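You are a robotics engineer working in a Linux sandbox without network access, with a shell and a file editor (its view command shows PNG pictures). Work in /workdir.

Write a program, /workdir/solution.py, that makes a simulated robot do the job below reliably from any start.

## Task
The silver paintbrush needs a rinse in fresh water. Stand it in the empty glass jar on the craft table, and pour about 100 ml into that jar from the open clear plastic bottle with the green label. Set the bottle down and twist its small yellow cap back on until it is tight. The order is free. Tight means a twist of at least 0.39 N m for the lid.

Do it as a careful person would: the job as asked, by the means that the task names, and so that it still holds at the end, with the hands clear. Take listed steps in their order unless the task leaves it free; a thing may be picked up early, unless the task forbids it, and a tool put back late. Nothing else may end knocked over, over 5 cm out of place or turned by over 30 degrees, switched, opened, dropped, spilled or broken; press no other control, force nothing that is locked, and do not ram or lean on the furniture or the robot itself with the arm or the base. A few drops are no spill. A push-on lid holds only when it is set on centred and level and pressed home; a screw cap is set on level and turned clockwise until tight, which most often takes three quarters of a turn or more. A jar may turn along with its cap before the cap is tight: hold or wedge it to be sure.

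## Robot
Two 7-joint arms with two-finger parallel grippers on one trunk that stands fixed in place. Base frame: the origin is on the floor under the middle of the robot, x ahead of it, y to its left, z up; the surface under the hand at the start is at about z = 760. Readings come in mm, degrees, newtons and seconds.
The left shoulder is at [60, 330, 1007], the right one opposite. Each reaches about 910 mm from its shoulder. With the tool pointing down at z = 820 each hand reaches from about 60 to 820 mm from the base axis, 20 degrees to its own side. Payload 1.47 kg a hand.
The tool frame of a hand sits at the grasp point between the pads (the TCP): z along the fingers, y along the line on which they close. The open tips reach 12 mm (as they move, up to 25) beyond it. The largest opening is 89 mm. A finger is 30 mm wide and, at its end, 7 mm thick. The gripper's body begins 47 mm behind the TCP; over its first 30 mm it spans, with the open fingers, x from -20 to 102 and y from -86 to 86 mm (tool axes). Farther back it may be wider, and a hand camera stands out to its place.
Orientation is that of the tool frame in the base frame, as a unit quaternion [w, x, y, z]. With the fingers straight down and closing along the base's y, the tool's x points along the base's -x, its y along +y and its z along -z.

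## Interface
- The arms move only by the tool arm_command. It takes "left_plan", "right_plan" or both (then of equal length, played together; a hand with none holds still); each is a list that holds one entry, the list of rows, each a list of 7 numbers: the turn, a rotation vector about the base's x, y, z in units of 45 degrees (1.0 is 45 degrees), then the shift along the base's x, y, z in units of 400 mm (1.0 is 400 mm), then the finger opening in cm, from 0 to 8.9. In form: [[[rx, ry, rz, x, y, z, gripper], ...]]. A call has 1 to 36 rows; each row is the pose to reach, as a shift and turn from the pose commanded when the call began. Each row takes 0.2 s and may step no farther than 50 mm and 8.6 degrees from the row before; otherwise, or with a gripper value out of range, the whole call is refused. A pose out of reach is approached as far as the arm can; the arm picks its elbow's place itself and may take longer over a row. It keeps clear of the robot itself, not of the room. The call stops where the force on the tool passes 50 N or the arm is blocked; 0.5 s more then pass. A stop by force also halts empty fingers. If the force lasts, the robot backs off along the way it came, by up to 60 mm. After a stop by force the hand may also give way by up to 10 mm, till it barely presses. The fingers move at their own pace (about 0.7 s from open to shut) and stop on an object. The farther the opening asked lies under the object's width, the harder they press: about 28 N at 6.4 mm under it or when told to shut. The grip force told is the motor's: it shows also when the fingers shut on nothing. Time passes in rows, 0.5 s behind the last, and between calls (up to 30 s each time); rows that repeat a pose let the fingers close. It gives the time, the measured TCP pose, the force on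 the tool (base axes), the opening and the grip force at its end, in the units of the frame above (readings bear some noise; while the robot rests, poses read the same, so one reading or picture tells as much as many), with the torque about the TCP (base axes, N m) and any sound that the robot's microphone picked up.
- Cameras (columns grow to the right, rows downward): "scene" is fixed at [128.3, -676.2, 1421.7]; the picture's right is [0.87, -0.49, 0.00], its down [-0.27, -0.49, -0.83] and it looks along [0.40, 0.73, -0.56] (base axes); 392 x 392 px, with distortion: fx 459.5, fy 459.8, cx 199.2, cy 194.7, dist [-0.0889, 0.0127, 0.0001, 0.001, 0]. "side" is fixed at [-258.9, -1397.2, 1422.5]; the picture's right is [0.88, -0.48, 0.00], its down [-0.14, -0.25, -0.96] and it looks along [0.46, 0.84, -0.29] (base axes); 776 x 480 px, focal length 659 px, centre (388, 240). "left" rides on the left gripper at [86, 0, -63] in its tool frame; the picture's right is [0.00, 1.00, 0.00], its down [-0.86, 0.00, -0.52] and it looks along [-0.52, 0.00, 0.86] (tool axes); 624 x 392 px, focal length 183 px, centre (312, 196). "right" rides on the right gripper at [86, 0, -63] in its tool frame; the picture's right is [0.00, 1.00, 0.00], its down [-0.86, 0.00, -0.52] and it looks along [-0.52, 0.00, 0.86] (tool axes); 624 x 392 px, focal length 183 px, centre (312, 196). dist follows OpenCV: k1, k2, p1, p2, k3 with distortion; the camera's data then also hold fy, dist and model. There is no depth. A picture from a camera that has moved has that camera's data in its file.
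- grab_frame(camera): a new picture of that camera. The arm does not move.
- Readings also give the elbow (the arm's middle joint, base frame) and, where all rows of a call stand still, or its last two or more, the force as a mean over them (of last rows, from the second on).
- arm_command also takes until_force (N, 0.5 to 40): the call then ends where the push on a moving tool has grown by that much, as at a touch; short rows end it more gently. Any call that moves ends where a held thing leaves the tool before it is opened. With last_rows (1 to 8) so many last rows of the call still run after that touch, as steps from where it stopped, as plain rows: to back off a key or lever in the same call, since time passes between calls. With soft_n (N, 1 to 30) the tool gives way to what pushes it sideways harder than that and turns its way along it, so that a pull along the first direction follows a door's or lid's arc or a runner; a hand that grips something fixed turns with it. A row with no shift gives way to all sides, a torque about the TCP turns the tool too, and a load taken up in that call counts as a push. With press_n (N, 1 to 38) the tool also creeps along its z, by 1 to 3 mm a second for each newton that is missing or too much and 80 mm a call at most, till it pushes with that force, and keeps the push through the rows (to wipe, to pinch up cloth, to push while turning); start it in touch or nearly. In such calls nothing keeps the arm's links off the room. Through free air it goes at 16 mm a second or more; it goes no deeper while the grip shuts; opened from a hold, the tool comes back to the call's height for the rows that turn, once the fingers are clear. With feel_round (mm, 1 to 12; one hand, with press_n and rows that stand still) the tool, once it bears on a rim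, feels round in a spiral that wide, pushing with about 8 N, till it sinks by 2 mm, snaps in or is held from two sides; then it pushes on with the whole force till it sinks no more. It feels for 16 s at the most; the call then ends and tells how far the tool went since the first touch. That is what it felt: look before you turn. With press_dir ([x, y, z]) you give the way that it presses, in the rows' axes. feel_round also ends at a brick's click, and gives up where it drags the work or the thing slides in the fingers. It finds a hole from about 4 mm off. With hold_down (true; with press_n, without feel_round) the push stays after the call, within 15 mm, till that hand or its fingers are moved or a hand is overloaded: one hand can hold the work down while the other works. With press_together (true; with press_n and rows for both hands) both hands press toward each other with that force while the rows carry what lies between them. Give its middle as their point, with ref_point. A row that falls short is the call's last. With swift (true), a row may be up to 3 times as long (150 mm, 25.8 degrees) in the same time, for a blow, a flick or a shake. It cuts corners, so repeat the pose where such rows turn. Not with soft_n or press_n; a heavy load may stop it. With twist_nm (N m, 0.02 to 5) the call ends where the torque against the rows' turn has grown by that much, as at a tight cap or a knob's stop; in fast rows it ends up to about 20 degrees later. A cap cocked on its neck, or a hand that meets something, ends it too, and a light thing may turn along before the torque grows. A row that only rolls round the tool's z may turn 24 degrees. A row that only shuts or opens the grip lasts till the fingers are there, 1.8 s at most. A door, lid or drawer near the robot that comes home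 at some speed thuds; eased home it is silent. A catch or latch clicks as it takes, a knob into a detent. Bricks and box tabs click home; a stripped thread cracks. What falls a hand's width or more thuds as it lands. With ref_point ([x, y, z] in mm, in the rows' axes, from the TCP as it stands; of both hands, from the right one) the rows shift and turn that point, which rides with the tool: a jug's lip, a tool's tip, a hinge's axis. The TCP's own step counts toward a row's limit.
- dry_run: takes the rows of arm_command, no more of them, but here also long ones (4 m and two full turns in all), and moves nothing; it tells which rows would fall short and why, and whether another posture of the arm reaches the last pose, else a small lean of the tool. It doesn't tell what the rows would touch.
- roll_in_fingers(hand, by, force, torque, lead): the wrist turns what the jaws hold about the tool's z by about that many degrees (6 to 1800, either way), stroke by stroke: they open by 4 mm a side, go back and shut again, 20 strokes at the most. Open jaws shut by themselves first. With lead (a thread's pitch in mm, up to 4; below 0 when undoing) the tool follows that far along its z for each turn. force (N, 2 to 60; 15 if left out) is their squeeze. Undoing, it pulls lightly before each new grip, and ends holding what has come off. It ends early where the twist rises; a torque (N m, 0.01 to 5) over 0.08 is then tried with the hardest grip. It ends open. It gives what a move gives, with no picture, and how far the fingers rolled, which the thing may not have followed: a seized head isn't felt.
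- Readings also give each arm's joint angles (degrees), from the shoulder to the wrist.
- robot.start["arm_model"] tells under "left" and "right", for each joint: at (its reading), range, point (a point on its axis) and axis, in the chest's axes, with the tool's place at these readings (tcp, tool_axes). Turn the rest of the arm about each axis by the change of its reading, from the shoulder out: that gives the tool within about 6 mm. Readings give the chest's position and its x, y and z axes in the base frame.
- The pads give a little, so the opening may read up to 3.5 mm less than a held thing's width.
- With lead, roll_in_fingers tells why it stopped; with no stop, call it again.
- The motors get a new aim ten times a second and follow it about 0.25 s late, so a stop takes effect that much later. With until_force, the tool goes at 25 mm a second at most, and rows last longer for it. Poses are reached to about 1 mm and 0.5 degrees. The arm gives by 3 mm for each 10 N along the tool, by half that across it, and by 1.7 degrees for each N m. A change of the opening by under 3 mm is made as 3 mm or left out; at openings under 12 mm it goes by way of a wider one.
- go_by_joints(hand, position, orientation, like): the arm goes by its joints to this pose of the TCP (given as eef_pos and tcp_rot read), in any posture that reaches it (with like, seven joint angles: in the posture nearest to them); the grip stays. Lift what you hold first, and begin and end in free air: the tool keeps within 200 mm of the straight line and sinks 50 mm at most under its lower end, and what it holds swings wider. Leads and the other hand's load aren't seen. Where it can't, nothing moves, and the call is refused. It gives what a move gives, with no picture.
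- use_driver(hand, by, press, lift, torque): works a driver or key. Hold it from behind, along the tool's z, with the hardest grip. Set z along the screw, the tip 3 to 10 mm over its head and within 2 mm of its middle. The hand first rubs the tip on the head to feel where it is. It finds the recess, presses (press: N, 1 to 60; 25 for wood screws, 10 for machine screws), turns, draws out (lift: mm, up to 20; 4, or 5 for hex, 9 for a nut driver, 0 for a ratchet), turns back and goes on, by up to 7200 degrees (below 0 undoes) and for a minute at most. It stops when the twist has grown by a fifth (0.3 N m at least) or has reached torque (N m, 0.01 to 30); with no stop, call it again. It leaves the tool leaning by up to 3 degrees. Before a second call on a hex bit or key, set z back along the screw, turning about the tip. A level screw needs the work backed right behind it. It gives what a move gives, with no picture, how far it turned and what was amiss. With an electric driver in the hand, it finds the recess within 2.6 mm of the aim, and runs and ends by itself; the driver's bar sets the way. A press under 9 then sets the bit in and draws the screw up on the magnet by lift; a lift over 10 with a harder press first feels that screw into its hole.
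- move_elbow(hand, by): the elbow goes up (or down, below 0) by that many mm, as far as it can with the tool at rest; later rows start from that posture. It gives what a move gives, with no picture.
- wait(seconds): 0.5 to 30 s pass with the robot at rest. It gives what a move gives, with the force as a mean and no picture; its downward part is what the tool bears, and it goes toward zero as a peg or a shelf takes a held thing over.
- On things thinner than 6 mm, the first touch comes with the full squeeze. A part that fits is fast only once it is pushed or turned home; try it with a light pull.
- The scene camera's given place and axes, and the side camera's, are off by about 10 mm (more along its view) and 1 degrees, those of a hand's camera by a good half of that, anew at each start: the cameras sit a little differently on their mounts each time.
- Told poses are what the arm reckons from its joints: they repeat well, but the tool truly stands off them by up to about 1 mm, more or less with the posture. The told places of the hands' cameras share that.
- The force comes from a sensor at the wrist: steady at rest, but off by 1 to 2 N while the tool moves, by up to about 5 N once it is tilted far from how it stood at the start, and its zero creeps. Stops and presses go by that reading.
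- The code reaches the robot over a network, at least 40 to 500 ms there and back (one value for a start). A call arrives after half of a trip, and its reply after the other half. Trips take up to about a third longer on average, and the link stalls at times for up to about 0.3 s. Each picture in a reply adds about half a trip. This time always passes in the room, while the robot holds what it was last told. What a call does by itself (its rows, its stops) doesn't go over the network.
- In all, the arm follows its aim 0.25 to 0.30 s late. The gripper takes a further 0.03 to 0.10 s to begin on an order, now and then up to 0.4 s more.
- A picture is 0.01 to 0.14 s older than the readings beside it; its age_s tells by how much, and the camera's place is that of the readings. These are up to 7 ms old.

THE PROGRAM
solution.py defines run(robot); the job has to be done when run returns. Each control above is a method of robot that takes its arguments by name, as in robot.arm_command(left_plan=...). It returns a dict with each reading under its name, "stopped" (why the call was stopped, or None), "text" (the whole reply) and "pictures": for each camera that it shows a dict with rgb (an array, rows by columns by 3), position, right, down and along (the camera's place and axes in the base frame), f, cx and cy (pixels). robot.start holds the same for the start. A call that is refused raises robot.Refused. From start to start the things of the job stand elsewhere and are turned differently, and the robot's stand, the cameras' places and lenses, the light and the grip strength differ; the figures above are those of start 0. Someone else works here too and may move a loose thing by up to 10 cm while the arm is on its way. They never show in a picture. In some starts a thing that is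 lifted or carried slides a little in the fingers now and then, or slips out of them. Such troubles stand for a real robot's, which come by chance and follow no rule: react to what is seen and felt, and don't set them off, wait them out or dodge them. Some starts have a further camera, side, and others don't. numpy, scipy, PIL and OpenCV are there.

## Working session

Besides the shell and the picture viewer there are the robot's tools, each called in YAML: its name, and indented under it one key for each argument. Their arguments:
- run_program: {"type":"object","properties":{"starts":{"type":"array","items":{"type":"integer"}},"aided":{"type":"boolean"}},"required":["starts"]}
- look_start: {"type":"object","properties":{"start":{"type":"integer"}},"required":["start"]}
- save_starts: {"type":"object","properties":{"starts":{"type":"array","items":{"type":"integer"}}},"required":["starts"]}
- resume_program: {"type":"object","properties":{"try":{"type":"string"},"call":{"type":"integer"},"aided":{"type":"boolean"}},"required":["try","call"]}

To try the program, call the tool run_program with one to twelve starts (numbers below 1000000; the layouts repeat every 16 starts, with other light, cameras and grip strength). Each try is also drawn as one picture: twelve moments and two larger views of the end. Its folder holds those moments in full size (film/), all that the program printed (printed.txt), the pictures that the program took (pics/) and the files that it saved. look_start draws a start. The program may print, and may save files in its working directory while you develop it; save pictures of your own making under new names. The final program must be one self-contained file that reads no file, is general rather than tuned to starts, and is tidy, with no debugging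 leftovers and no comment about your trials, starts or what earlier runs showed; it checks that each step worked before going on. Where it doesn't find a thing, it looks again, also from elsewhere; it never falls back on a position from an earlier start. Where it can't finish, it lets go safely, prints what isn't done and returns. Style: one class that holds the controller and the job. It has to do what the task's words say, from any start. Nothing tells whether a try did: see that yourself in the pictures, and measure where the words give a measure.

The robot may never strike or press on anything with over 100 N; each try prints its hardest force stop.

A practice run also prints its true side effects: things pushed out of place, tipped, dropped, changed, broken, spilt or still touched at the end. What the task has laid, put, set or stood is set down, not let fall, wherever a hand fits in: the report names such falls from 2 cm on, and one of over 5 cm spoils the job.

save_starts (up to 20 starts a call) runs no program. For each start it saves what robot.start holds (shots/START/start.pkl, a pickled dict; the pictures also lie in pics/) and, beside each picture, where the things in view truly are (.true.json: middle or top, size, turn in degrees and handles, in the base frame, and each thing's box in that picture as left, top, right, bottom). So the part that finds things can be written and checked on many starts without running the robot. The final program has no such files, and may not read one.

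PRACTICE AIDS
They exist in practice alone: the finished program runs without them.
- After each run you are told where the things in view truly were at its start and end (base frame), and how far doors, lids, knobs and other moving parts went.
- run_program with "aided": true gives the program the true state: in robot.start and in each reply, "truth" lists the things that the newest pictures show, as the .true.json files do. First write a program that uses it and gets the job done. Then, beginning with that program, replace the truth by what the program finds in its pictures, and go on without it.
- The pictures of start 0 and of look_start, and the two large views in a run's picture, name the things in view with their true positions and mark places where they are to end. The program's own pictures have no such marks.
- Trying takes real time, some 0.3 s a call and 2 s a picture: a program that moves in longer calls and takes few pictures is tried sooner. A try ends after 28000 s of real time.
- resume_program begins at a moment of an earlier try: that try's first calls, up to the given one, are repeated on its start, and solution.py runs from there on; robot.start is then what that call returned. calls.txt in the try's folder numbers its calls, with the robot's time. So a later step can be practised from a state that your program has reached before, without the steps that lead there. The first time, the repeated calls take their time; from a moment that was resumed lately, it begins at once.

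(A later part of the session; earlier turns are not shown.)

View /workdir/dev/m1.png

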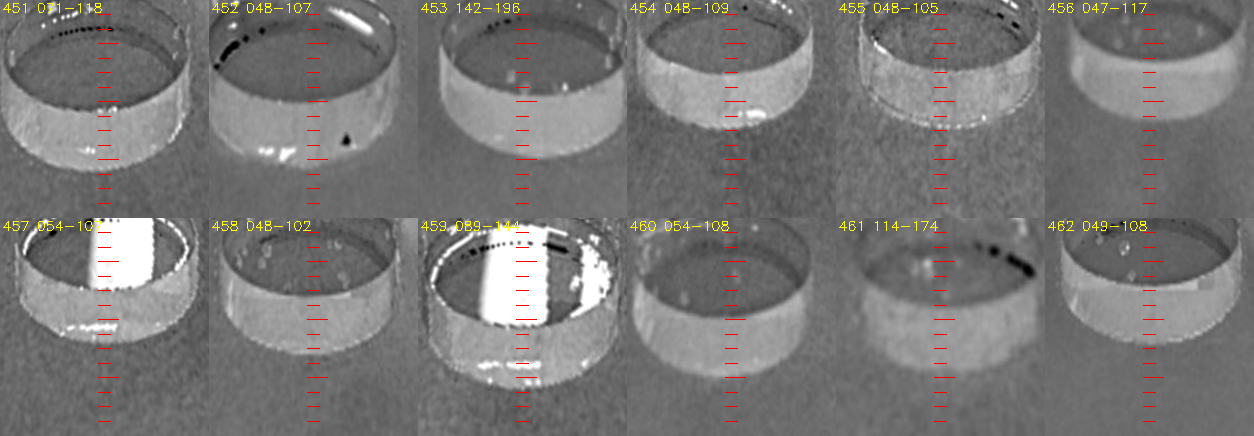

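View /workdir/dev/e.png

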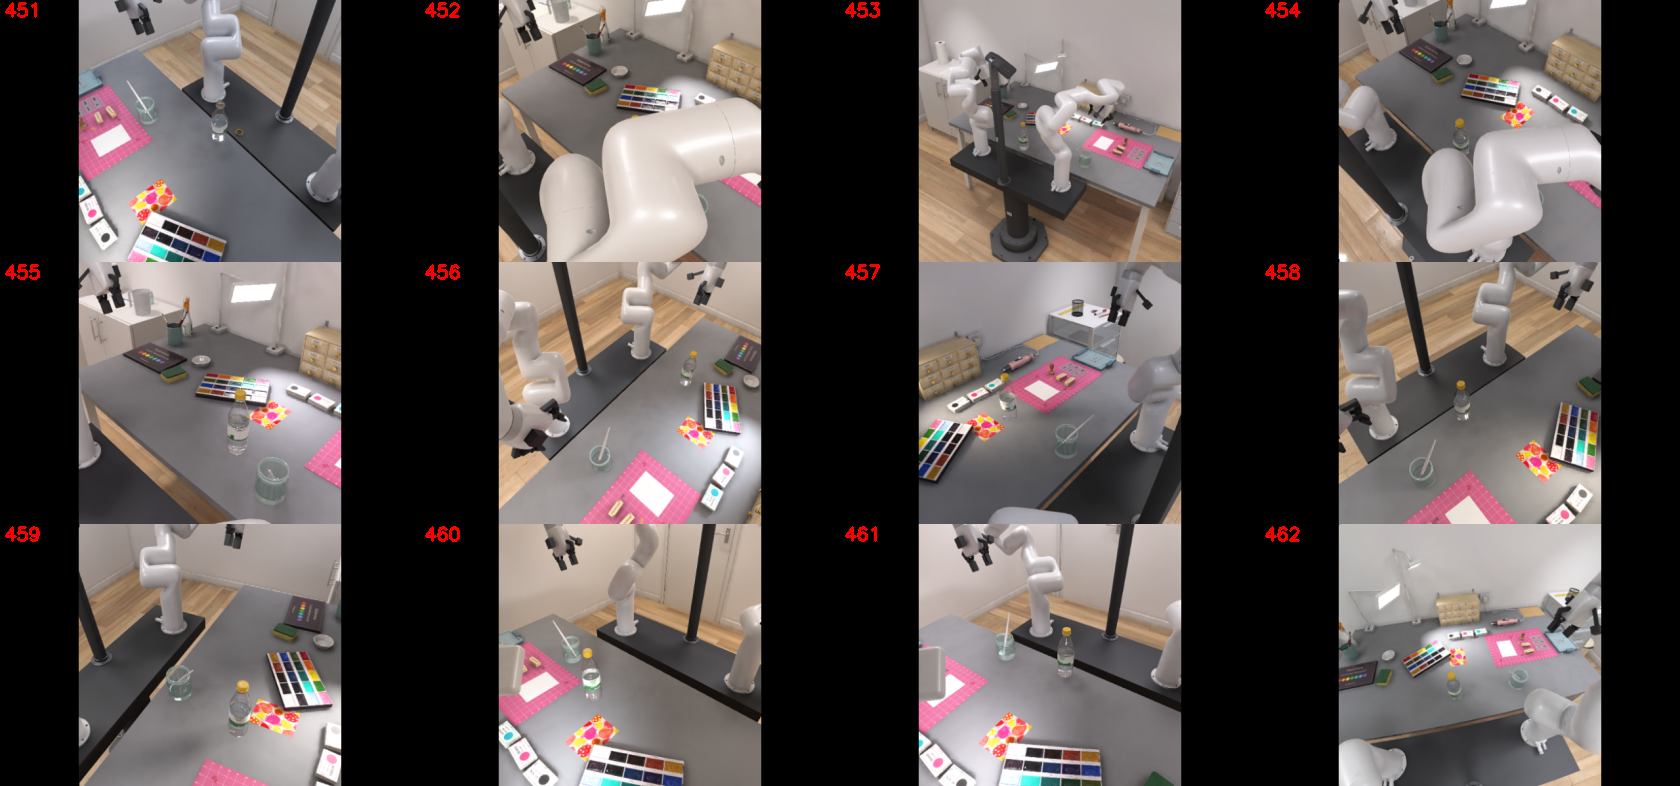

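```bash
cd /workdir/dev; timeout 500 python vh.py 042; for n in 452 453 454 455 456 457 458 459 460 461 462; do echo "== $n: $(wc -l < ../runs/042_start$n/calls.txt) calls; printed: $(cat ../runs/042_start$n/printed.txt | wc -c) bytes"; grep -c roll_in ../runs/042_start$n/calls.txt; done; ls ../runs/042_start452/film; tail -5 ../runs/042_start452/calls.txt; ls ../runs/042_start452/pics | tail
```

```text
== 452: 192 calls; printed: 0 bytes
1
== 453: 270 calls; printed: 0 bytes
1
== 454: 195 calls; printed: 0 bytes
1
== 455: 188 calls; printed: 0 bytes
1
== 456: 202 calls; printed: 0 bytes
1
== 457: 191 calls; printed: 0 bytes
1
== 458: 186 calls; printed: 0 bytes
1
== 459: 223 calls; printed: 0 bytes
1
== 460: 192 calls; printed: 0 bytes
1
== 461: 249 calls; printed: 0 bytes
1
== 462: 191 calls; printed: 0 bytes
1
00_0s.png
01_27s.png
02_48s.png
03_68s.png
04_87s.png
05_105s.png
06_136s.png
07_161s.png
08_193s.png
09_247s.png
10_305s.png
11_362s.png
188 355.0 s arm_command
189 358.4 s arm_command
190 361.5 s go_by_joints
191 361.6 s dry_run
192 362.4 s arm_command
206_left.json
206_left.png
208_left.json
208_left.png
210_left.json
210_left.png
214_left.json
214_left.png
220_left.json
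220_left.pngTraceback (most recent call last):
  File "/workdir/dev/vh.py", line 11, in <module>
    C=[l.split() for l in open(run+'/calls.txt')];w=[int(c[0]) for c in C if c[3]=='wait'][0];r=[int(c[0]) for c in C if c[3]=='roll_in_fingers'][0];out=[]
                                                                                                ~~~~~~~~~~~~~~~~~~~~~~~~~~~~~~~~~~~~~~~~~~~~~~~~~^^^
IndexError: list index out of range
```

```bash
cd /workdir; sed -n 1,700p solution.py
```

```text
"""Pour 100 ml of water into the jar, cap the bottle and stand the paintbrush in the jar.

Lengths are in mm, angles in degrees unless said otherwise, and a pose is (position, axes).
"""
import re
from contextlib import suppress
from functools import partial
from itertools import islice, product

import cv2
import numpy as np
from scipy.ndimage import gaussian_filter, grey_closing, map_coordinates
from scipy.optimize import least_squares
from scipy.spatial.distance import cdist
from scipy.spatial.transform import Rotation

UP = np.array([0.0, 0.0, 1.0])
SIDE = {"left": 1, "right": -1}
OTHER = {"left": "right", "right": "left"}
TABLE = 760.0
OPEN = 89.0
TIP = 25.3

# The things of the job.
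DOSE = 100.0
BOTTLE_OUTLINE = ([0, 130, 187, 194, 195, 202, 203, 213], [32, 32, 13, 13, 16, 16, 13, 13])
LIP_HEIGHT, LIP_RADIUS, COLLAR_HEIGHT = 213.0, 12.0, 198.2
CAP_HEIGHT, CAP_RADIUS, SEAT = 13.0, 16.0, 6.5
JAR_HEIGHT, JAR_RADIUS, JAR_FLOOR = 100.0, 39.5, 4.3
ML_PER_MM, ML_PER_NEWTON, WEIGHABLE = 5.0, 102.0, 80.0
LIFT, POUR_READY, MOST_CREEP = 175.0, 56.0, 30.0
GRIP_HEIGHT, GRIP_DEPTH, DIP = 82.0, 5.0, 0.12
TIGHT = 0.5
ATTEMPTS = 15
BRUSH_LENGTH, BRUSH_SIGHT = 213.0, 400.0
SOLIDS = {"bottle": [(33, 145), (25, 170), (18, 218)], "jar": [(44, 101)]}

# How well a thing must fit a picture where it is expected, how well elsewhere, and the search step.
FITS = {"jar": (0.38, 0.64, 8), "bottle": (0.35, 0.62, 3), "capped": (0.3, 0.45, 4),
        "cap": (0.22, 0.4, 6), "brush": (0.75, 0.75, None)}
LEEWAY = {"jar": 12, "bottle": 12, "cap": 12, "brush": 40}
TABLE_MIDDLE, TABLE_REACH = np.array([480.0, 0.0, TABLE]), (310, 600)
LOOKOUTS = np.array([(470, 100), (470, -100), (590, 0), (330, 260), (330, -260), (470, 360), (470, -360)])

# Balls (x, y, z, radius) that fill a hand and the bottle in it, in the tool frame.
HAND = np.array([
    [0, 36, -72, 24], [0, -36, -72, 24], [0, 0, -72, 26], [0, 22, -105, 36], [0, -22, -105, 36],
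    [0, 0, -140, 43], [0, 0, -175, 45], [0, 0, -212, 48], [0, 0, -250, 50],
    [-45, 0, -115, 26], [87, 0, -64, 20], [62, 0, -100, 15]], float)
FINGER = np.array([[7, 4, 12, 9], [-7, 4, 12, 9], [0, 8, -12, 15], [0, 20, -32, 15],
                   [0, 29, -55, 14], [0, 17, -78, 14]], float)
HELD_BOTTLE = np.array([
    [-53, 0, 1, 33], [-8, 0, -4, 33], [37, 0, -9, 33], [77, 0, -14, 22], [115, 0, -19, 18]])

# Balls that fill the right arm from wrist to shoulder; the left arm is its mirror image.
# Each has a joint to start from, twice a joint axis with the way along it, and a radius.
ARM = np.array([
    [5, 4, 0, 5, 10, 52], [5, 4, 0, 5, -50, 47], [5, 4, -55, 5, -50, 48], [5, 4, -110, 5, -35, 50],
    [5, 4, -165, 5, 0, 53], [5, 4, -250, 3, 0, 55], [5, 4, -260, 3, -60, 54], [3, 4, 15, 3, -85, 55],
    [3, 2, -10, 3, 0, 65], [1, 2, 205, 1, 0, 55], [1, 2, 120, 1, 40, 80]])

# Balls that fill the arms' pedestals and the mast, in the base frame.
TRUNK = np.array([[60, 330 * side, z, 75] for side in (1, -1) for z in (800, 900, 1000)]
                 + [[-100, 0, z, 50] for z in range(800, 1500, 80)], float)

# The hand camera's nominal mount, and the outline of one open finger, in the tool frame.
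MOUNT = np.array([86.2, 0.0, -63.2])
MOUNT_AXES = np.array([[0, 1, 0], [-0.8563, 0, -0.5165], [-0.5165, 0, 0.8563]])
FINGER_EDGES = np.array([
    [[-14.44, -44.4, 6.6], [-14.44, -44.4, -20.4]], [[10.3, -44.4, 10.9], [-9.7, -44.4, 10.9]],
    [[15.88, -49.3, 9.8], [15.88, -46, 9.8]], [[15.88, -51.2, -2.4], [15.88, -51.2, 7.6]],
    [[8.54, -57.71, -24.4], [8.54, -57.71, -9.4]], [[8.96, -73.3, -44.4], [8.96, -67.33, -38.4]]])


def unit(v):
    return v / np.linalg.norm(v, axis=-1, keepdims=True)


def heading(angle):
    a = np.radians(angle)
    return np.stack([np.cos(a), np.sin(a), np.zeros_like(a)], -1)


def turn(axis, angle):
    return Rotation.from_rotvec(unit(axis) * np.radians(angle)).as_matrix()


def axes(along, camera_side):
    """Tool axes with the fingers along one direction and the camera toward another."""
    z = unit(along)
    x = unit(camera_side - z * (camera_side @ z))
    return np.column_stack([x, np.cross(z, x), z])


def sample(image, uv):
    return map_coordinates(image, [uv[..., 1], uv[..., 0]], order=1, mode="nearest")


def project(view, points):
    local = (points - view["place"]) @ view["axes"].T
    return view["centre"] + view["f"] * local[..., :2] / np.maximum(local[..., 2:], 1e-3)


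def strongest_rise(image, spots, normals, reach):
    """Where, within reach along each normal, the image rises most steeply, and by how much."""
    steps = np.arange(-reach - 1, reach + 1.01, 0.25)
    profiles = sample(image, spots[:, None] + steps[:, None] * normals[:, None])
    rises, steps = profiles[:, 8:] - profiles[:, :-8], steps[4:-4]
    weights = np.maximum(rises - 0.6 * rises.max(1, keepdims=True), 0)
    weights *= np.abs(steps - steps[rises.argmax(1), None]) < 1.7
    return weights @ steps / (weights.sum(1) + 1e-9), rises.max(1)


class BrushRinser:
    def __init__(self, robot):
        self.robot = robot
        self.now = robot.start
        self.aim = {hand: self.pose(hand) for hand in SIDE}
        self.opening = {hand: self.now[hand + "_gripper_width"] for hand in SIDE}
        self.model = robot.start["arm_model"]
        self.chest = np.array(robot.start["chest position"])
        self.mount_error = {hand: np.zeros(6) for hand in SIDE}
        self.cast = {hand: self.colour_cast(robot.start["pictures"][hand]) for hand in SIDE}
        self.at = {}
        self.unsure = {"jar", "bottle", "cap", "brush"}
        self.brush_along, self.brush_views, self.bristles = None, [], None
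        self.poured = 0.0
        self.creep = np.zeros(3)
        self.capped = False
        self.cap_flipped = False
        self.turned = 0.0
        self.exits = {}
        self.bumps, self.poor_spots = [], []
        self.variety = 0.0
        self.dice = np.random.default_rng(0)

    # ---------------------------------------------------------------- moving

    def call(self, control, **arguments):
        reply = getattr(self.robot, control)(**arguments)
        if "t" in reply:
            self.now = reply
        return reply

    def pose(self, hand):
        tool = Rotation.from_quat(self.now[hand + "_tcp_rot"], scalar_first=True).as_matrix()
        return np.array(self.now[hand + "_eef_pos"], float), tool

    def joints(self, hand):
        return np.radians(self.now[hand + "_joint angles"])

    def width(self, hand):
        return self.now[hand + "_gripper_width"]

    def rows(self, hand, poses, origin):
        return [[*Rotation.from_matrix(tool @ origin[1].T).as_rotvec(degrees=True) / 45,
                 *(place - origin[0]) / 400, self.opening[hand] / 10] for place, tool in poses]

    def move(self, hand, poses, step=45.0, swing=8.0, **stops):
        """Go through the poses in straight lines; tell whether the move ran to its end."""
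        way = [self.aim[hand]]
        for place, tool in poses:
            start, start_tool = way[-1]
            spin = Rotation.from_matrix(tool @ start_tool.T).as_rotvec()
            count = int(max(np.linalg.norm(place - start) / step,
                            np.degrees(np.linalg.norm(spin)) / swing)) + 1
            way += [(start + (place - start) * k / count,
                     Rotation.from_rotvec(spin * k / count).as_matrix() @ start_tool)
                    for k in range(1, count + 1)]
        for first in range(1, len(way), 36):
            part = way[first:first + 36]
            plan = {hand + "_plan": [self.rows(hand, part, self.aim[hand])]}
            if self.call("arm_command", **plan, **stops)["stopped"]:
                self.aim[hand] = self.pose(hand)
                return False
            arrived = np.linalg.norm(self.pose(hand)[0] - part[-1][0]) < 6
            self.aim[hand] = part[-1] if arrived else self.pose(hand)
        return True

    def go(self, hand, poses, **pace):
        """A move through free air, which has to arrive."""
        if not self.move(hand, poses, **pace):
            raise RuntimeError(f"the {hand} hand was stopped: {self.now['stopped']}")
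        if np.linalg.norm(self.aim[hand][0] - poses[-1][0]) > 1:
            raise RuntimeError(f"the {hand} hand fell short")

    def descend(self, hand, pose):
        """Go down among the things, ready to stop at a touch; later ways keep off such a spot."""
        if not self.move(hand, [pose], step=25, until_force=10):
            self.bumps.append([*self.aim[hand][0], 25])
            raise RuntimeError(f"the {hand} hand met something on its way down")

    def touch(self, hand, place, force):
        """Feel toward a place until the hand is held up twice at one spot; tell whether it was."""
        for count in range(5):
            start = self.aim[hand][0]
            if self.move(hand, [(place, self.aim[hand][1])], step=4, until_force=force):
                return False
            if count and np.linalg.norm(self.aim[hand][0] - start) < 4:
                break
        return True

    def shifted(self, hand, shift):
        return self.aim[hand][0] + shift, self.aim[hand][1]

    def grip(self, hand, opening):
        self.opening[hand] = opening
        self.move(hand, [self.aim[hand]])
        return self.width(hand)

    # ---------------------------------------------------------------- planning

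    def chain(self, hand, q):
        """TCP, tool axes, joint points and joint axes for many postures (radians) at once."""
        model = self.model[hand]
        spin = np.tile(np.eye(3), (len(q), 1, 1))
        shift = np.tile(self.chest, (len(q), 1))
        points, hinges = [], []
        for angle, point, axis in zip((q - np.radians(model["at"])).T,
                                      np.array(model["point"]), unit(np.array(model["axis"]))):
            points.append(spin @ point + shift)
            hinges.append(spin @ axis)
            spin = spin @ Rotation.from_rotvec(angle[:, None] * axis).as_matrix()
            shift = points[-1] - spin @ point
        return (spin @ model["tcp"] + shift, spin @ np.transpose(model["tool_axes"]),
                np.stack(points, 1), np.stack(hinges, 1))

    def solve(self, hand, q, places, tools, rounds, centring=0.0):
        """Postures near q that reach the poses by the least joint motion, and what is missed."""
        low, high = np.radians(self.model[hand]["range"]).T
        for _ in range(rounds):
            tcp, tool, points, hinges = self.chain(hand, q)
            spin = Rotation.from_matrix(tools @ tool.transpose(0, 2, 1)).as_rotvec()
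            miss = np.concatenate([(places - tcp) / 300, spin], 1)
            rates = np.concatenate([np.cross(hinges, tcp[:, None] - points) / 300, hinges], 2)
            pull = -centring * ((2 * q - low - high) / (high - low)) ** 5
            rest = miss - np.einsum("nji,nj->ni", rates, pull)
            gram = rates.transpose(0, 2, 1) @ rates + 1e-3 * np.eye(6)
            change = pull + (rates @ np.linalg.solve(gram, rest[..., None]))[..., 0]
            change /= np.maximum(1, np.abs(change).max(1, keepdims=True) / 0.4)
            q = np.clip(q + change, low, high)
        return q, np.abs(miss).max(1)

    def balls(self, hand, q, opening):
        """Centres and radii of balls that fill fingers, hand, forearm and upper arm."""
        tcp, tool, points, hinges = self.chain(hand, q)
        finger = FINGER + [0, opening / 2, 0, 0]
        parts = np.vstack([finger, finger * [1, -1, 1, 1], HAND])
        near = tcp[:, None] + parts[:, :3] @ tool.transpose(0, 2, 1)
        offsets = ARM[:, 2:3] * hinges[:, ARM[:, 1]] + ARM[:, 4:5] * hinges[:, ARM[:, 3]]
        arm = points[:, ARM[:, 0]] - SIDE[hand] * offsets
        return np.concatenate([near, arm], 1), np.r_[parts[:, 3], ARM[:, 5]]

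    def arm_balls(self, hand, posture):
        centres, radii = self.balls(hand, posture[None], self.opening[hand])
        balls = np.column_stack([centres[0], radii])
        if hand in self.exits and self.exits[hand]["thing"] == "bottle":
            (tcp,), (tool,), _, _ = self.chain(hand, posture[None])
            return np.r_[balls, np.c_[tcp + HELD_BOTTLE[:, :3] @ tool.T, HELD_BOTTLE[:, 3]]]
        return balls

    def clearance(self, hand, q, opening, robot_balls, things, load=None):
        """Least distance of each posture from table, far furniture, things and robot."""
        centres, radii = self.balls(hand, q, opening)
        out = np.hypot(centres[..., 0], centres[..., 1])
        height = centres[..., 2] - TABLE
        clutter = np.interp(out, [480, 540, 600, 760, 800], [5, 15, 22, 28, 65])
        gaps = [3 * (height - radii - clutter)[:, 2 * len(FINGER):],
                np.where(height + radii > 440, 780, 880) - out - radii]
        if load is not None:
            centres = np.concatenate([load[..., :3], centres], 1)
            radii = np.r_[load[0, :, 3], radii]
        for name in things:
            out = np.linalg.norm(centres[..., :2] - self.at[name][:2], axis=-1)
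            for radius, top in SOLIDS[name]:
                over = np.maximum(centres[..., 2] - TABLE - top, 0)
                gaps.append(np.hypot(np.maximum(out - radius, 0), over) - radii)
        gaps += [(cdist(centres[:, k], robot_balls[:, :3]) - robot_balls[:, 3]).min(1, keepdims=True) - radius
                 for k, radius in enumerate(radii[:-2])]
        return np.min([gap.min(1) for gap in gaps], 0)

    def plan(self, hand, options, opening, things, keep_off=()):
        """Rank the options, each a way through poses, with the posture to begin it in.

        An option may carry a load (balls in the tool frame) from its pose number "loaded" on.
        """
        current = self.joints(hand)
        low, high = np.radians(self.model[hand]["range"]).T
        robot_balls = np.vstack([TRUNK, self.arm_balls(OTHER[hand], self.joints(OTHER[hand])),
                                 *keep_off, *self.bumps])
        places = np.array([[pose[0] for pose in option["way"]] for option in options])
        tools = np.array([[pose[1] for pose in option["way"]] for option in options])
        loads = np.array([option.get("load", [[0, 0, -100, 1]]) for option in options], float)

        _, firsts, entry = np.unique(np.c_[places[:, 0], tools[:, 0].reshape(-1, 9)].round(3),
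                                     axis=0, return_index=True, return_inverse=True)
        seeds = np.array([current] + [np.radians([base, 10, 0, 110, roll, 80, spin])
                                      for base in (-40, 40) for roll in (-100, 0, 100)
                                      for spin in (-120, 0, 120)])
        goal = np.repeat(firsts, len(seeds))
        q = np.tile(seeds, (len(firsts), 1))
        q, _ = self.solve(hand, q, places[goal, 0], tools[goal, 0], 20, centring=0.25)
        q, miss = self.solve(hand, q, places[goal, 0], tools[goal, 0], 4)
        grouped = q.reshape(len(firsts), len(seeds), 7)
        alike = np.abs(grouped[:, :, None] - grouped[:, None]).max(-1) < 0.35
        alike &= (miss < 0.01).reshape(len(firsts), 1, len(seeds))
< truncated lines 307-439 >
...self.at["bottle"] + shift * away,
                            "cost": abs(swing) / 10 + shift / 5})
        return [plan for plan in self.plan(hand, options, OPEN, ["jar"])
                if np.abs(plan["postures"][0] - self.joints(hand)).max() < 0.35]

    def shift_plans(self, shift):
        """Ways to grip the bottle, to stand it a little aside and to leave it."""
        options = []
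        for angle in range(0, 360, 15):
            way = self.bottle_way(angle)
            options.append({"way": way + [(place + shift, tool) for place, tool in way[::-1]],
                            "approach": partial(self.bottle_way, angle), "load": HELD_BOTTLE, "loaded": 2})
        return [plan for hand in SIDE for plan in self.plan(hand, options, OPEN, ["jar"])]

    @staticmethod
    def view_way(target, azimuth, elevation, distance, roll):
        """Down to a pose that aims the hand's camera at the target."""
        along = -unit(heading(azimuth) + np.tan(np.radians(elevation)) * UP)
        tool = turn(along, roll) @ axes(along, UP) @ axes(MOUNT_AXES[2], -MOUNT_AXES[1]).T
        place = target - distance * along - tool @ MOUNT
        return [(np.r_[place[:2], max(place[2], TABLE + 290)], tool), (place, tool)]

    def watch_plans(self, work, things):
        """Ways for the free hand to a view of the jar from the side, clear of the working arm."""
        jar, ahead = self.at["jar"], heading(work["angle"])
        keep_off = [self.arm_balls(work["hand"], posture) for posture in work["postures"][-5:]]
        keep_off += [[*jar - 115 * ahead + 130 * UP, 75], [*jar - 45 * ahead + 150 * UP, 50]]
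        options = []
        for aside, elevation, distance, roll in product(
                np.r_[-125:0:25, 25:126:25], (28, 42, 56), (190, 260, 350, 450), (0, 75, -75, 180)):
            azimuth = work["angle"] + aside
            sight = jar + np.linspace(0, 0.8 * distance, 10)[:, None] * heading(azimuth)
            hidden = "bottle" in things and np.linalg.norm(sight - self.at["bottle"], axis=1).min() < 60
            options.append({"way": self.view_way(jar + 35 * UP, azimuth, elevation, distance, roll),
                            "cost": distance / 50 + elevation / 10 + 4 * hidden})
        return self.plan(OTHER[work["hand"]], options, OPEN, things, keep_off)

    def watchable(self, plans, things):
        """The best few of the plans at the jar that the other hand can watch, with that cost added."""
        kinds = {}
        for plan in sorted(plans, key=lambda plan: plan["cost"]):
            kinds.setdefault((plan["hand"], plan["angle"] % 360), plan)
        rated = (dict(plan, cost=plan["cost"] + self.least_cost(self.watch_plans(plan, things)))
                 for plan in list(kinds.values())[:12])
        return list(islice((plan for plan in rated if plan["cost"] < np.inf), 4))

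    def hold_plans(self, hand, twist):
        """Ways to hold the bottle that leave room for the other hand's twist."""
        approaches = [partial(self.bottle_way, angle, ((behind, 250), (85, 45)))
                      for angle, behind in product(range(0, 360, 15), (85, 125, 170))]
        keep_off = [self.arm_balls(twist["hand"], twist["postures"][-1])[2 * len(FINGER):]]
        options = [{"way": way(), "approach": way} for way in approaches]
        return self.plan(hand, options, OPEN, ["jar"], keep_off)

    @staticmethod
    def leaning(angle, lean):
        """Tool axes that point down, with the hand leaning toward the side of its camera."""
        side = heading(angle)
        return axes(-UP - np.tan(np.radians(lean)) * side, side)

    def cap_grip(self, underside, angle, lean):
        tool = self.leaning(angle, lean)
        rise = 1.5 + 7.5 * abs(np.sin(np.radians(2 * lean)))
        return underside + rise * UP - TIP * tool[:, 2], tool

    @staticmethod
    def from_above(hold, tool, height):
        top = np.r_[(hold - 100 * tool[:, 2])[:2], TABLE + height]
        return [(top, tool), (hold - 45 * tool[:, 2], tool), (hold, tool)]

    def cap_way(self, angle, lean):
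        return self.from_above(*self.cap_grip(self.at["cap"], angle, lean), 290)

    def over_neck(self, angle, lean, rise):
        return self.cap_grip(self.at["bottle"] + (LIP_HEIGHT + rise) * UP, angle, lean)

    def cap_plans(self, goal, hands):
        """Ways to pick the cap up and to carry it to the goal, the place of its underside."""
        options = []
        for angle, lean, swing in product(range(0, 360, 15), (0, 12, 24, -15, -30), (0, 45, -45)):
            way = self.cap_way(angle, lean)
            hold, tool = way[-1]
            over = self.cap_grip(goal, angle + swing, lean)
            clear = np.r_[(hold - 25 * tool[:, 2])[:2], over[0][2]]
            options.append({
                "way": way + [(clear, tool), over], "approach": partial(self.cap_way, angle, lean),
                "angle": angle + swing, "lean": lean, "cost": abs(lean) / 6 + abs(swing) / 200})
        return [plan for hand in hands for plan in self.plan(hand, options, 50, list(SOLIDS))]

    def twist_way(self, angle):
        return self.from_above(*self.over_neck(angle, 0, -SEAT), 340)

    def twist_plans(self, hand):
        options = [{"way": self.twist_way(angle), "approach": partial(self.twist_way, angle)}
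                   for angle in range(0, 360, 15)]
        return self.plan(hand, options, 50, ["jar"])

    def quarter_turn(self, angle, upright):
        """Poses that take the cap by a corner of the pads, tip it by 90 degrees and put it back."""
        pinch = np.array([0, 0, TIP - 4] if upright else [-11, 0, TIP - 3])
        heights = (CAP_RADIUS, 12) if upright else (CAP_HEIGHT / 2, CAP_RADIUS + 3)
        poses = []
        for lean, height in ((-56, heights[0]), (-50, 32), (-11, 32), (28, 32), (34, heights[1])):
            tool = self.leaning(angle, lean)
            poses.append((self.at["cap"] + height * UP - tool @ pinch, tool))
        return poses

    def flip_way(self, angle):
        return self.from_above(*self.quarter_turn(angle, False)[0], 270)

    def flip_plans(self):
        options = []
        for angle in range(0, 360, 15):
            way = self.flip_way(angle) + self.quarter_turn(angle, False)[1:]
            options.append({"way": way + self.from_above(*way[-1], 290)[1::-1], "angle": angle,
                            "approach": partial(self.flip_way, angle)})
        return [plan for hand in SIDE for plan in self.plan(hand, options, 50, list(SOLIDS))]

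    def brush_way(self, lean, roll, side, rise, pull):
        """Down to a pinch of the brush's handle, clear of the lamp above it."""
        end, along = self.at["brush"], self.brush_along
        level = unit(along * [1, 1, 0])
        tool = turn(level, roll) @ axes(-UP + np.tan(np.radians(lean)) * level, -side * level)
        spot = end + 55 * along
        sink = 15 * abs(tool[2, 0]) + 22 * abs(tool[2, 1])
        tips = max(spot[2] - 9, TABLE + 1.5 + sink)
        hold = spot + tool[:, 2] * ((tips - spot[2]) / tool[2, 2] - TIP)
        top = np.r_[(hold + pull)[:2], TABLE + 310]
        return [(place, tool) for place in (top, hold + rise * UP, hold + 70 * UP, hold)]

    def brush_in(self, pose):
        """The tip and the direction of the lying brush in the frame of a pose."""
        end, along = self.at["brush"], self.brush_along
        return pose[1].T @ (end + BRUSH_LENGTH * along - pose[0]), pose[1].T @ along

    def stand_way(self, tip, along, angle):
        """Into the jar and away, with a brush whose tip and direction are given in the tool frame."""
        out = -heading(angle)
        poses = []
        for lean, across, height in ((20, -10, 245), (20, -10, 120), (24, -22, 35), (31, -31, -8)):
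            down = -np.sin(np.radians(lean)) * out - np.cos(np.radians(lean)) * UP
            tool = axes(down, out) @ axes(along, np.array([0.0, 0.0, 1.0])).T
            poses.append((self.at["jar"] + across * out + height * UP - tool @ tip, tool))
        place, tool = poses[-1]
        return poses + [(place - 45 * tool[:, 2], tool), (place - 60 * tool[:, 2] + 190 * UP, tool)]

    def brush_plans(self, hand):
        inward = unit((np.array([60, 330 * SIDE[hand], 0]) - self.at["brush"]) * [1, 1, 0])
        options = []
        for lean, roll, side, (rise, pull) in product(
                (0, 15, 30, -15), (0, 12, -12), (1, -1), ((240, 60), (200, 120), (130, 190))):
            approach = partial(self.brush_way, lean, roll, side, rise, pull * inward)
            way = approach()
            tip, along = self.brush_in(way[-1])
            load = [[*tip - along * k, 6] for k in range(0, 220, 35)]
            options += [{"way": way + way[1::-1] + self.stand_way(tip, along, angle), "approach": approach,
                         "load": load, "loaded": 3, "angle": angle, "cost": abs(lean) / 30 + abs(roll) / 8}
                        for angle in range(0, 360, 20)]
        return self.plan(hand, options, 30, ["bottle"])

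    # ---------------------------------------------------------------- cameras

    def calibrate(self, hand, picture):
        """Find how a hand's camera sits on its mount, from the outline of the open fingers."""
        grey = picture["rgb"].mean(2)
        starts, ends = FINGER_EDGES[:, :1], FINGER_EDGES[:, 1:]
        points = (starts + np.linspace(0, 1, 8)[:, None] * (ends - starts)).reshape(-1, 3)
        ways = np.repeat((ends - starts)[:, 0], 8, 0)
        points, ways = np.r_[points, points * [1, -1, 1]], np.r_[ways, ways * [-1, 1, -1]]

        def pixels(shift, spin, spots=points):
            view = {"place": MOUNT, "axes": Rotation.from_rotvec(spin, degrees=True).as_matrix() @ MOUNT_AXES,
                    "f": picture["f"], "centre": np.array([picture["cx"], picture["cy"]]) - 0.5}
            return project(view, spots - shift)

        error = np.zeros(6)
        normals = unit(pixels(0, error[3:], points + 0.01 * ways) - pixels(0, error[3:])) @ [[0, -1], [1, 0]]
        steps = np.arange(-21, 22, 1.5)
        shifts = np.array(list(product(steps[3:-3], steps[3:-3], steps))) @ MOUNT_AXES
        spots, shades = pixels(shifts[:, None], error[3:]), np.log(gaussian_filter(grey, 1) + 10)
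        contrast = sample(shades, spots + 3 * normals) - sample(shades, spots - 3 * normals)
        error[:3] = shifts[np.clip(contrast, -0.6, 0.6).mean(1).argmax()]

        for reach in (5, 2.5, 2.5):
            spots = pixels(error[:3], error[3:])
            offsets, rises = strongest_rise(gaussian_filter(grey, 0.7), spots, normals, reach)
            edges = spots + offsets[:, None] * normals
            seen = (rises > 8) & (spots[:, 1] < len(grey) - 4)

            def misses(guess):
                miss = np.sum((pixels(guess[:3], guess[3:]) - edges) * normals, 1) * seen / 0.5
                return np.r_[np.sign(miss) * np.sqrt(np.log1p(miss ** 2)), guess / [5, 5, 7, 0.4, 0.4, 0.4]]

            error = least_squares(misses, error).x
        self.mount_error[hand] = error

    @staticmethod
    def colour_cast(picture):
        """The tint that a camera gives to the table and the walls, which are grey."""
        logs = np.log(picture["rgb"].reshape(-1, 3).astype(np.float32) + 8)
        return np.median(logs - logs.mean(1, keepdims=True), 0)

    def view(self, hand, picture):
        """A picture's brightness and colours, with the true place and axes of its camera."""
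        told = np.array([picture["right"], picture["down"], picture["along"]])
        error = self.mount_error[hand]
        logs = np.log(picture["rgb"].astype(np.float32) + 8) - self.cast[hand]
        light = logs.mean(2)
        colour = logs - light[..., None]
        greyish = (np.abs(colour).max(2) < 0.15) & (light > 4.2) & (light < 5.45)
        if greyish.mean() > 0.01:
            colour -= np.median(colour[greyish], 0)
        green = gaussian_filter(colour[..., 1] - colour[..., 0], 0.7)
        yellow = gaussian_filter(colour[..., 1] - colour[..., 2], 0.6)
        golden = np.interp(-green / np.maximum(yellow, 0.1), [0.03, 0.1, 0.4, 0.6], [0, 1, 1, 0])
        plain = (np.interp(np.hypot(green, yellow), [0.1, 0.25], [1, 0])
                 * np.interp(light - np.median(light), [-0.4, -0.15], [0, 1]))
        return {"place": self.pose(hand)[0] + told.T @ MOUNT_AXES @ (MOUNT + error[:3]),
                "axes": Rotation.from_rotvec(error[3:], degrees=True).as_matrix() @ told,
                "f": picture["f"], "centre": np.array([picture["cx"], picture["cy"]]) - 0.5,
                "light": light, "white": gaussian_filter(logs.min(2), 0.5), "plain": plain,
                "green": green, "yellow": yellow, "gold": golden * np.clip((yellow - 0.1) / 0.6, 0, 1)}

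    def look(self, hand):
        return self.view(hand, self.call("grab_frame", camera=hand)["pictures"][hand])

    # ---------------------------------------------------------------- finding things

    @staticmethod
    def read(view, layer, points):
        """A layer of the view at points in the room; not a number outside the picture."""
        uv = project(view, points)
        return map_coordinates(view[layer], [uv[..., 1], uv[..., 0]], order=1, cval=np.nan)

    @staticmethod
    def outline(view, places, radius, low, high):
        """Points round the silhouettes of upright cylinders."""
        toward = view["place"] - places
        facing = np.degrees(np.arctan2(toward[:, 1:2], toward[:, :1]))
        seen = np.degrees(np.arccos(np.minimum(radius / np.hypot(toward[:, :1], toward[:, 1:2]), 1)))
        arc, side = np.linspace(-0.9, 0.9, 10), np.linspace(0.2, 0.8, 3)
        angles = facing + np.hstack([seen * arc, 180 + (180 - seen) * arc, seen * np.repeat([1, -1], 3)])
        heights = low + (high - low) * np.r_[0 * arc, 0 * arc + 1, side, side]
        return places[:, None] + radius * heading(angles) + heights[:, None] * UP

    def edge(self, view, layer, places, radius, low, high, margin):
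        """A layer just inside and just outside the silhouettes of upright cylinders."""
        return [self.read(view, layer, self.outline(view, places, radius + m, low - m, high + m))
                for m in (-margin, margin)]

    def match_jar(self, view, places, margin):
        inside, outside = self.edge(view, "green", places, 41.5, 2, JAR_HEIGHT, margin)
        pale = np.interp(inside, [0.16, 0.25], [1, 0]) * np.interp(outside, [-0.15, -0.06], [0.4, 1])
        return np.nan_to_num(np.clip((inside - outside) / 0.07, -1, 1) * pale).mean(1)

    def match_gold(self, view, places, margin, low, high):
        inside, outside = self.edge(view, "yellow", places, CAP_RADIUS + 0.4, low, high, margin)
        step = (inside - outside) / (np.abs(inside) + np.abs(outside) + 0.3)
        gold = self.read(view, "gold", self.outline(view, places, CAP_RADIUS - 4, low + 2, high - 1))
        return np.nan_to_num(step).mean(1) * np.minimum(3 * np.nan_to_num(gold).mean(1), 1)

    def match_cap(self, view, places, margin):
```

```bash
cd /workdir/dev; sed -i "s/r=\[int(c\[0\]) for c in C if c\[3\]=='roll_in_fingers'\]\[0\]/r=([int(c[0]) for c in C if c[3]=='roll_in_fingers']+[len(C)])[0]/" vh.py; timeout 550 python vh.py 042
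```

```text
451 calls to pour 54 pour to twist 186 after twist 0 collar slid: [('025', 'right', 0.55)]
452 calls to pour 36 pour to twist 107 after twist 49 collar slid: []
453 calls to pour 115 pour to twist 106 after twist 49 collar slid: []
454 calls to pour 36 pour to twist 110 after twist 49 collar slid: []
455 calls to pour 36 pour to twist 103 after twist 49 collar slid: []
456 calls to pour 36 pour to twist 117 after twist 49 collar slid: []
457 calls to pour 41 pour to twist 101 after twist 49 collar slid: []
458 calls to pour 36 pour to twist 101 after twist 49 collar slid: []
459 calls to pour 69 pour to twist 105 after twist 49 collar slid: []
460 calls to pour 41 pour to twist 102 after twist 49 collar slid: []
461 calls to pour 89 pour to twist 111 after twist 49 collar slid: [('025', 'left', 0.44), ('071', 'left', 0.51)]
462 calls to pour 36 pour to twist 106 after twist 49 collar slid: []
```

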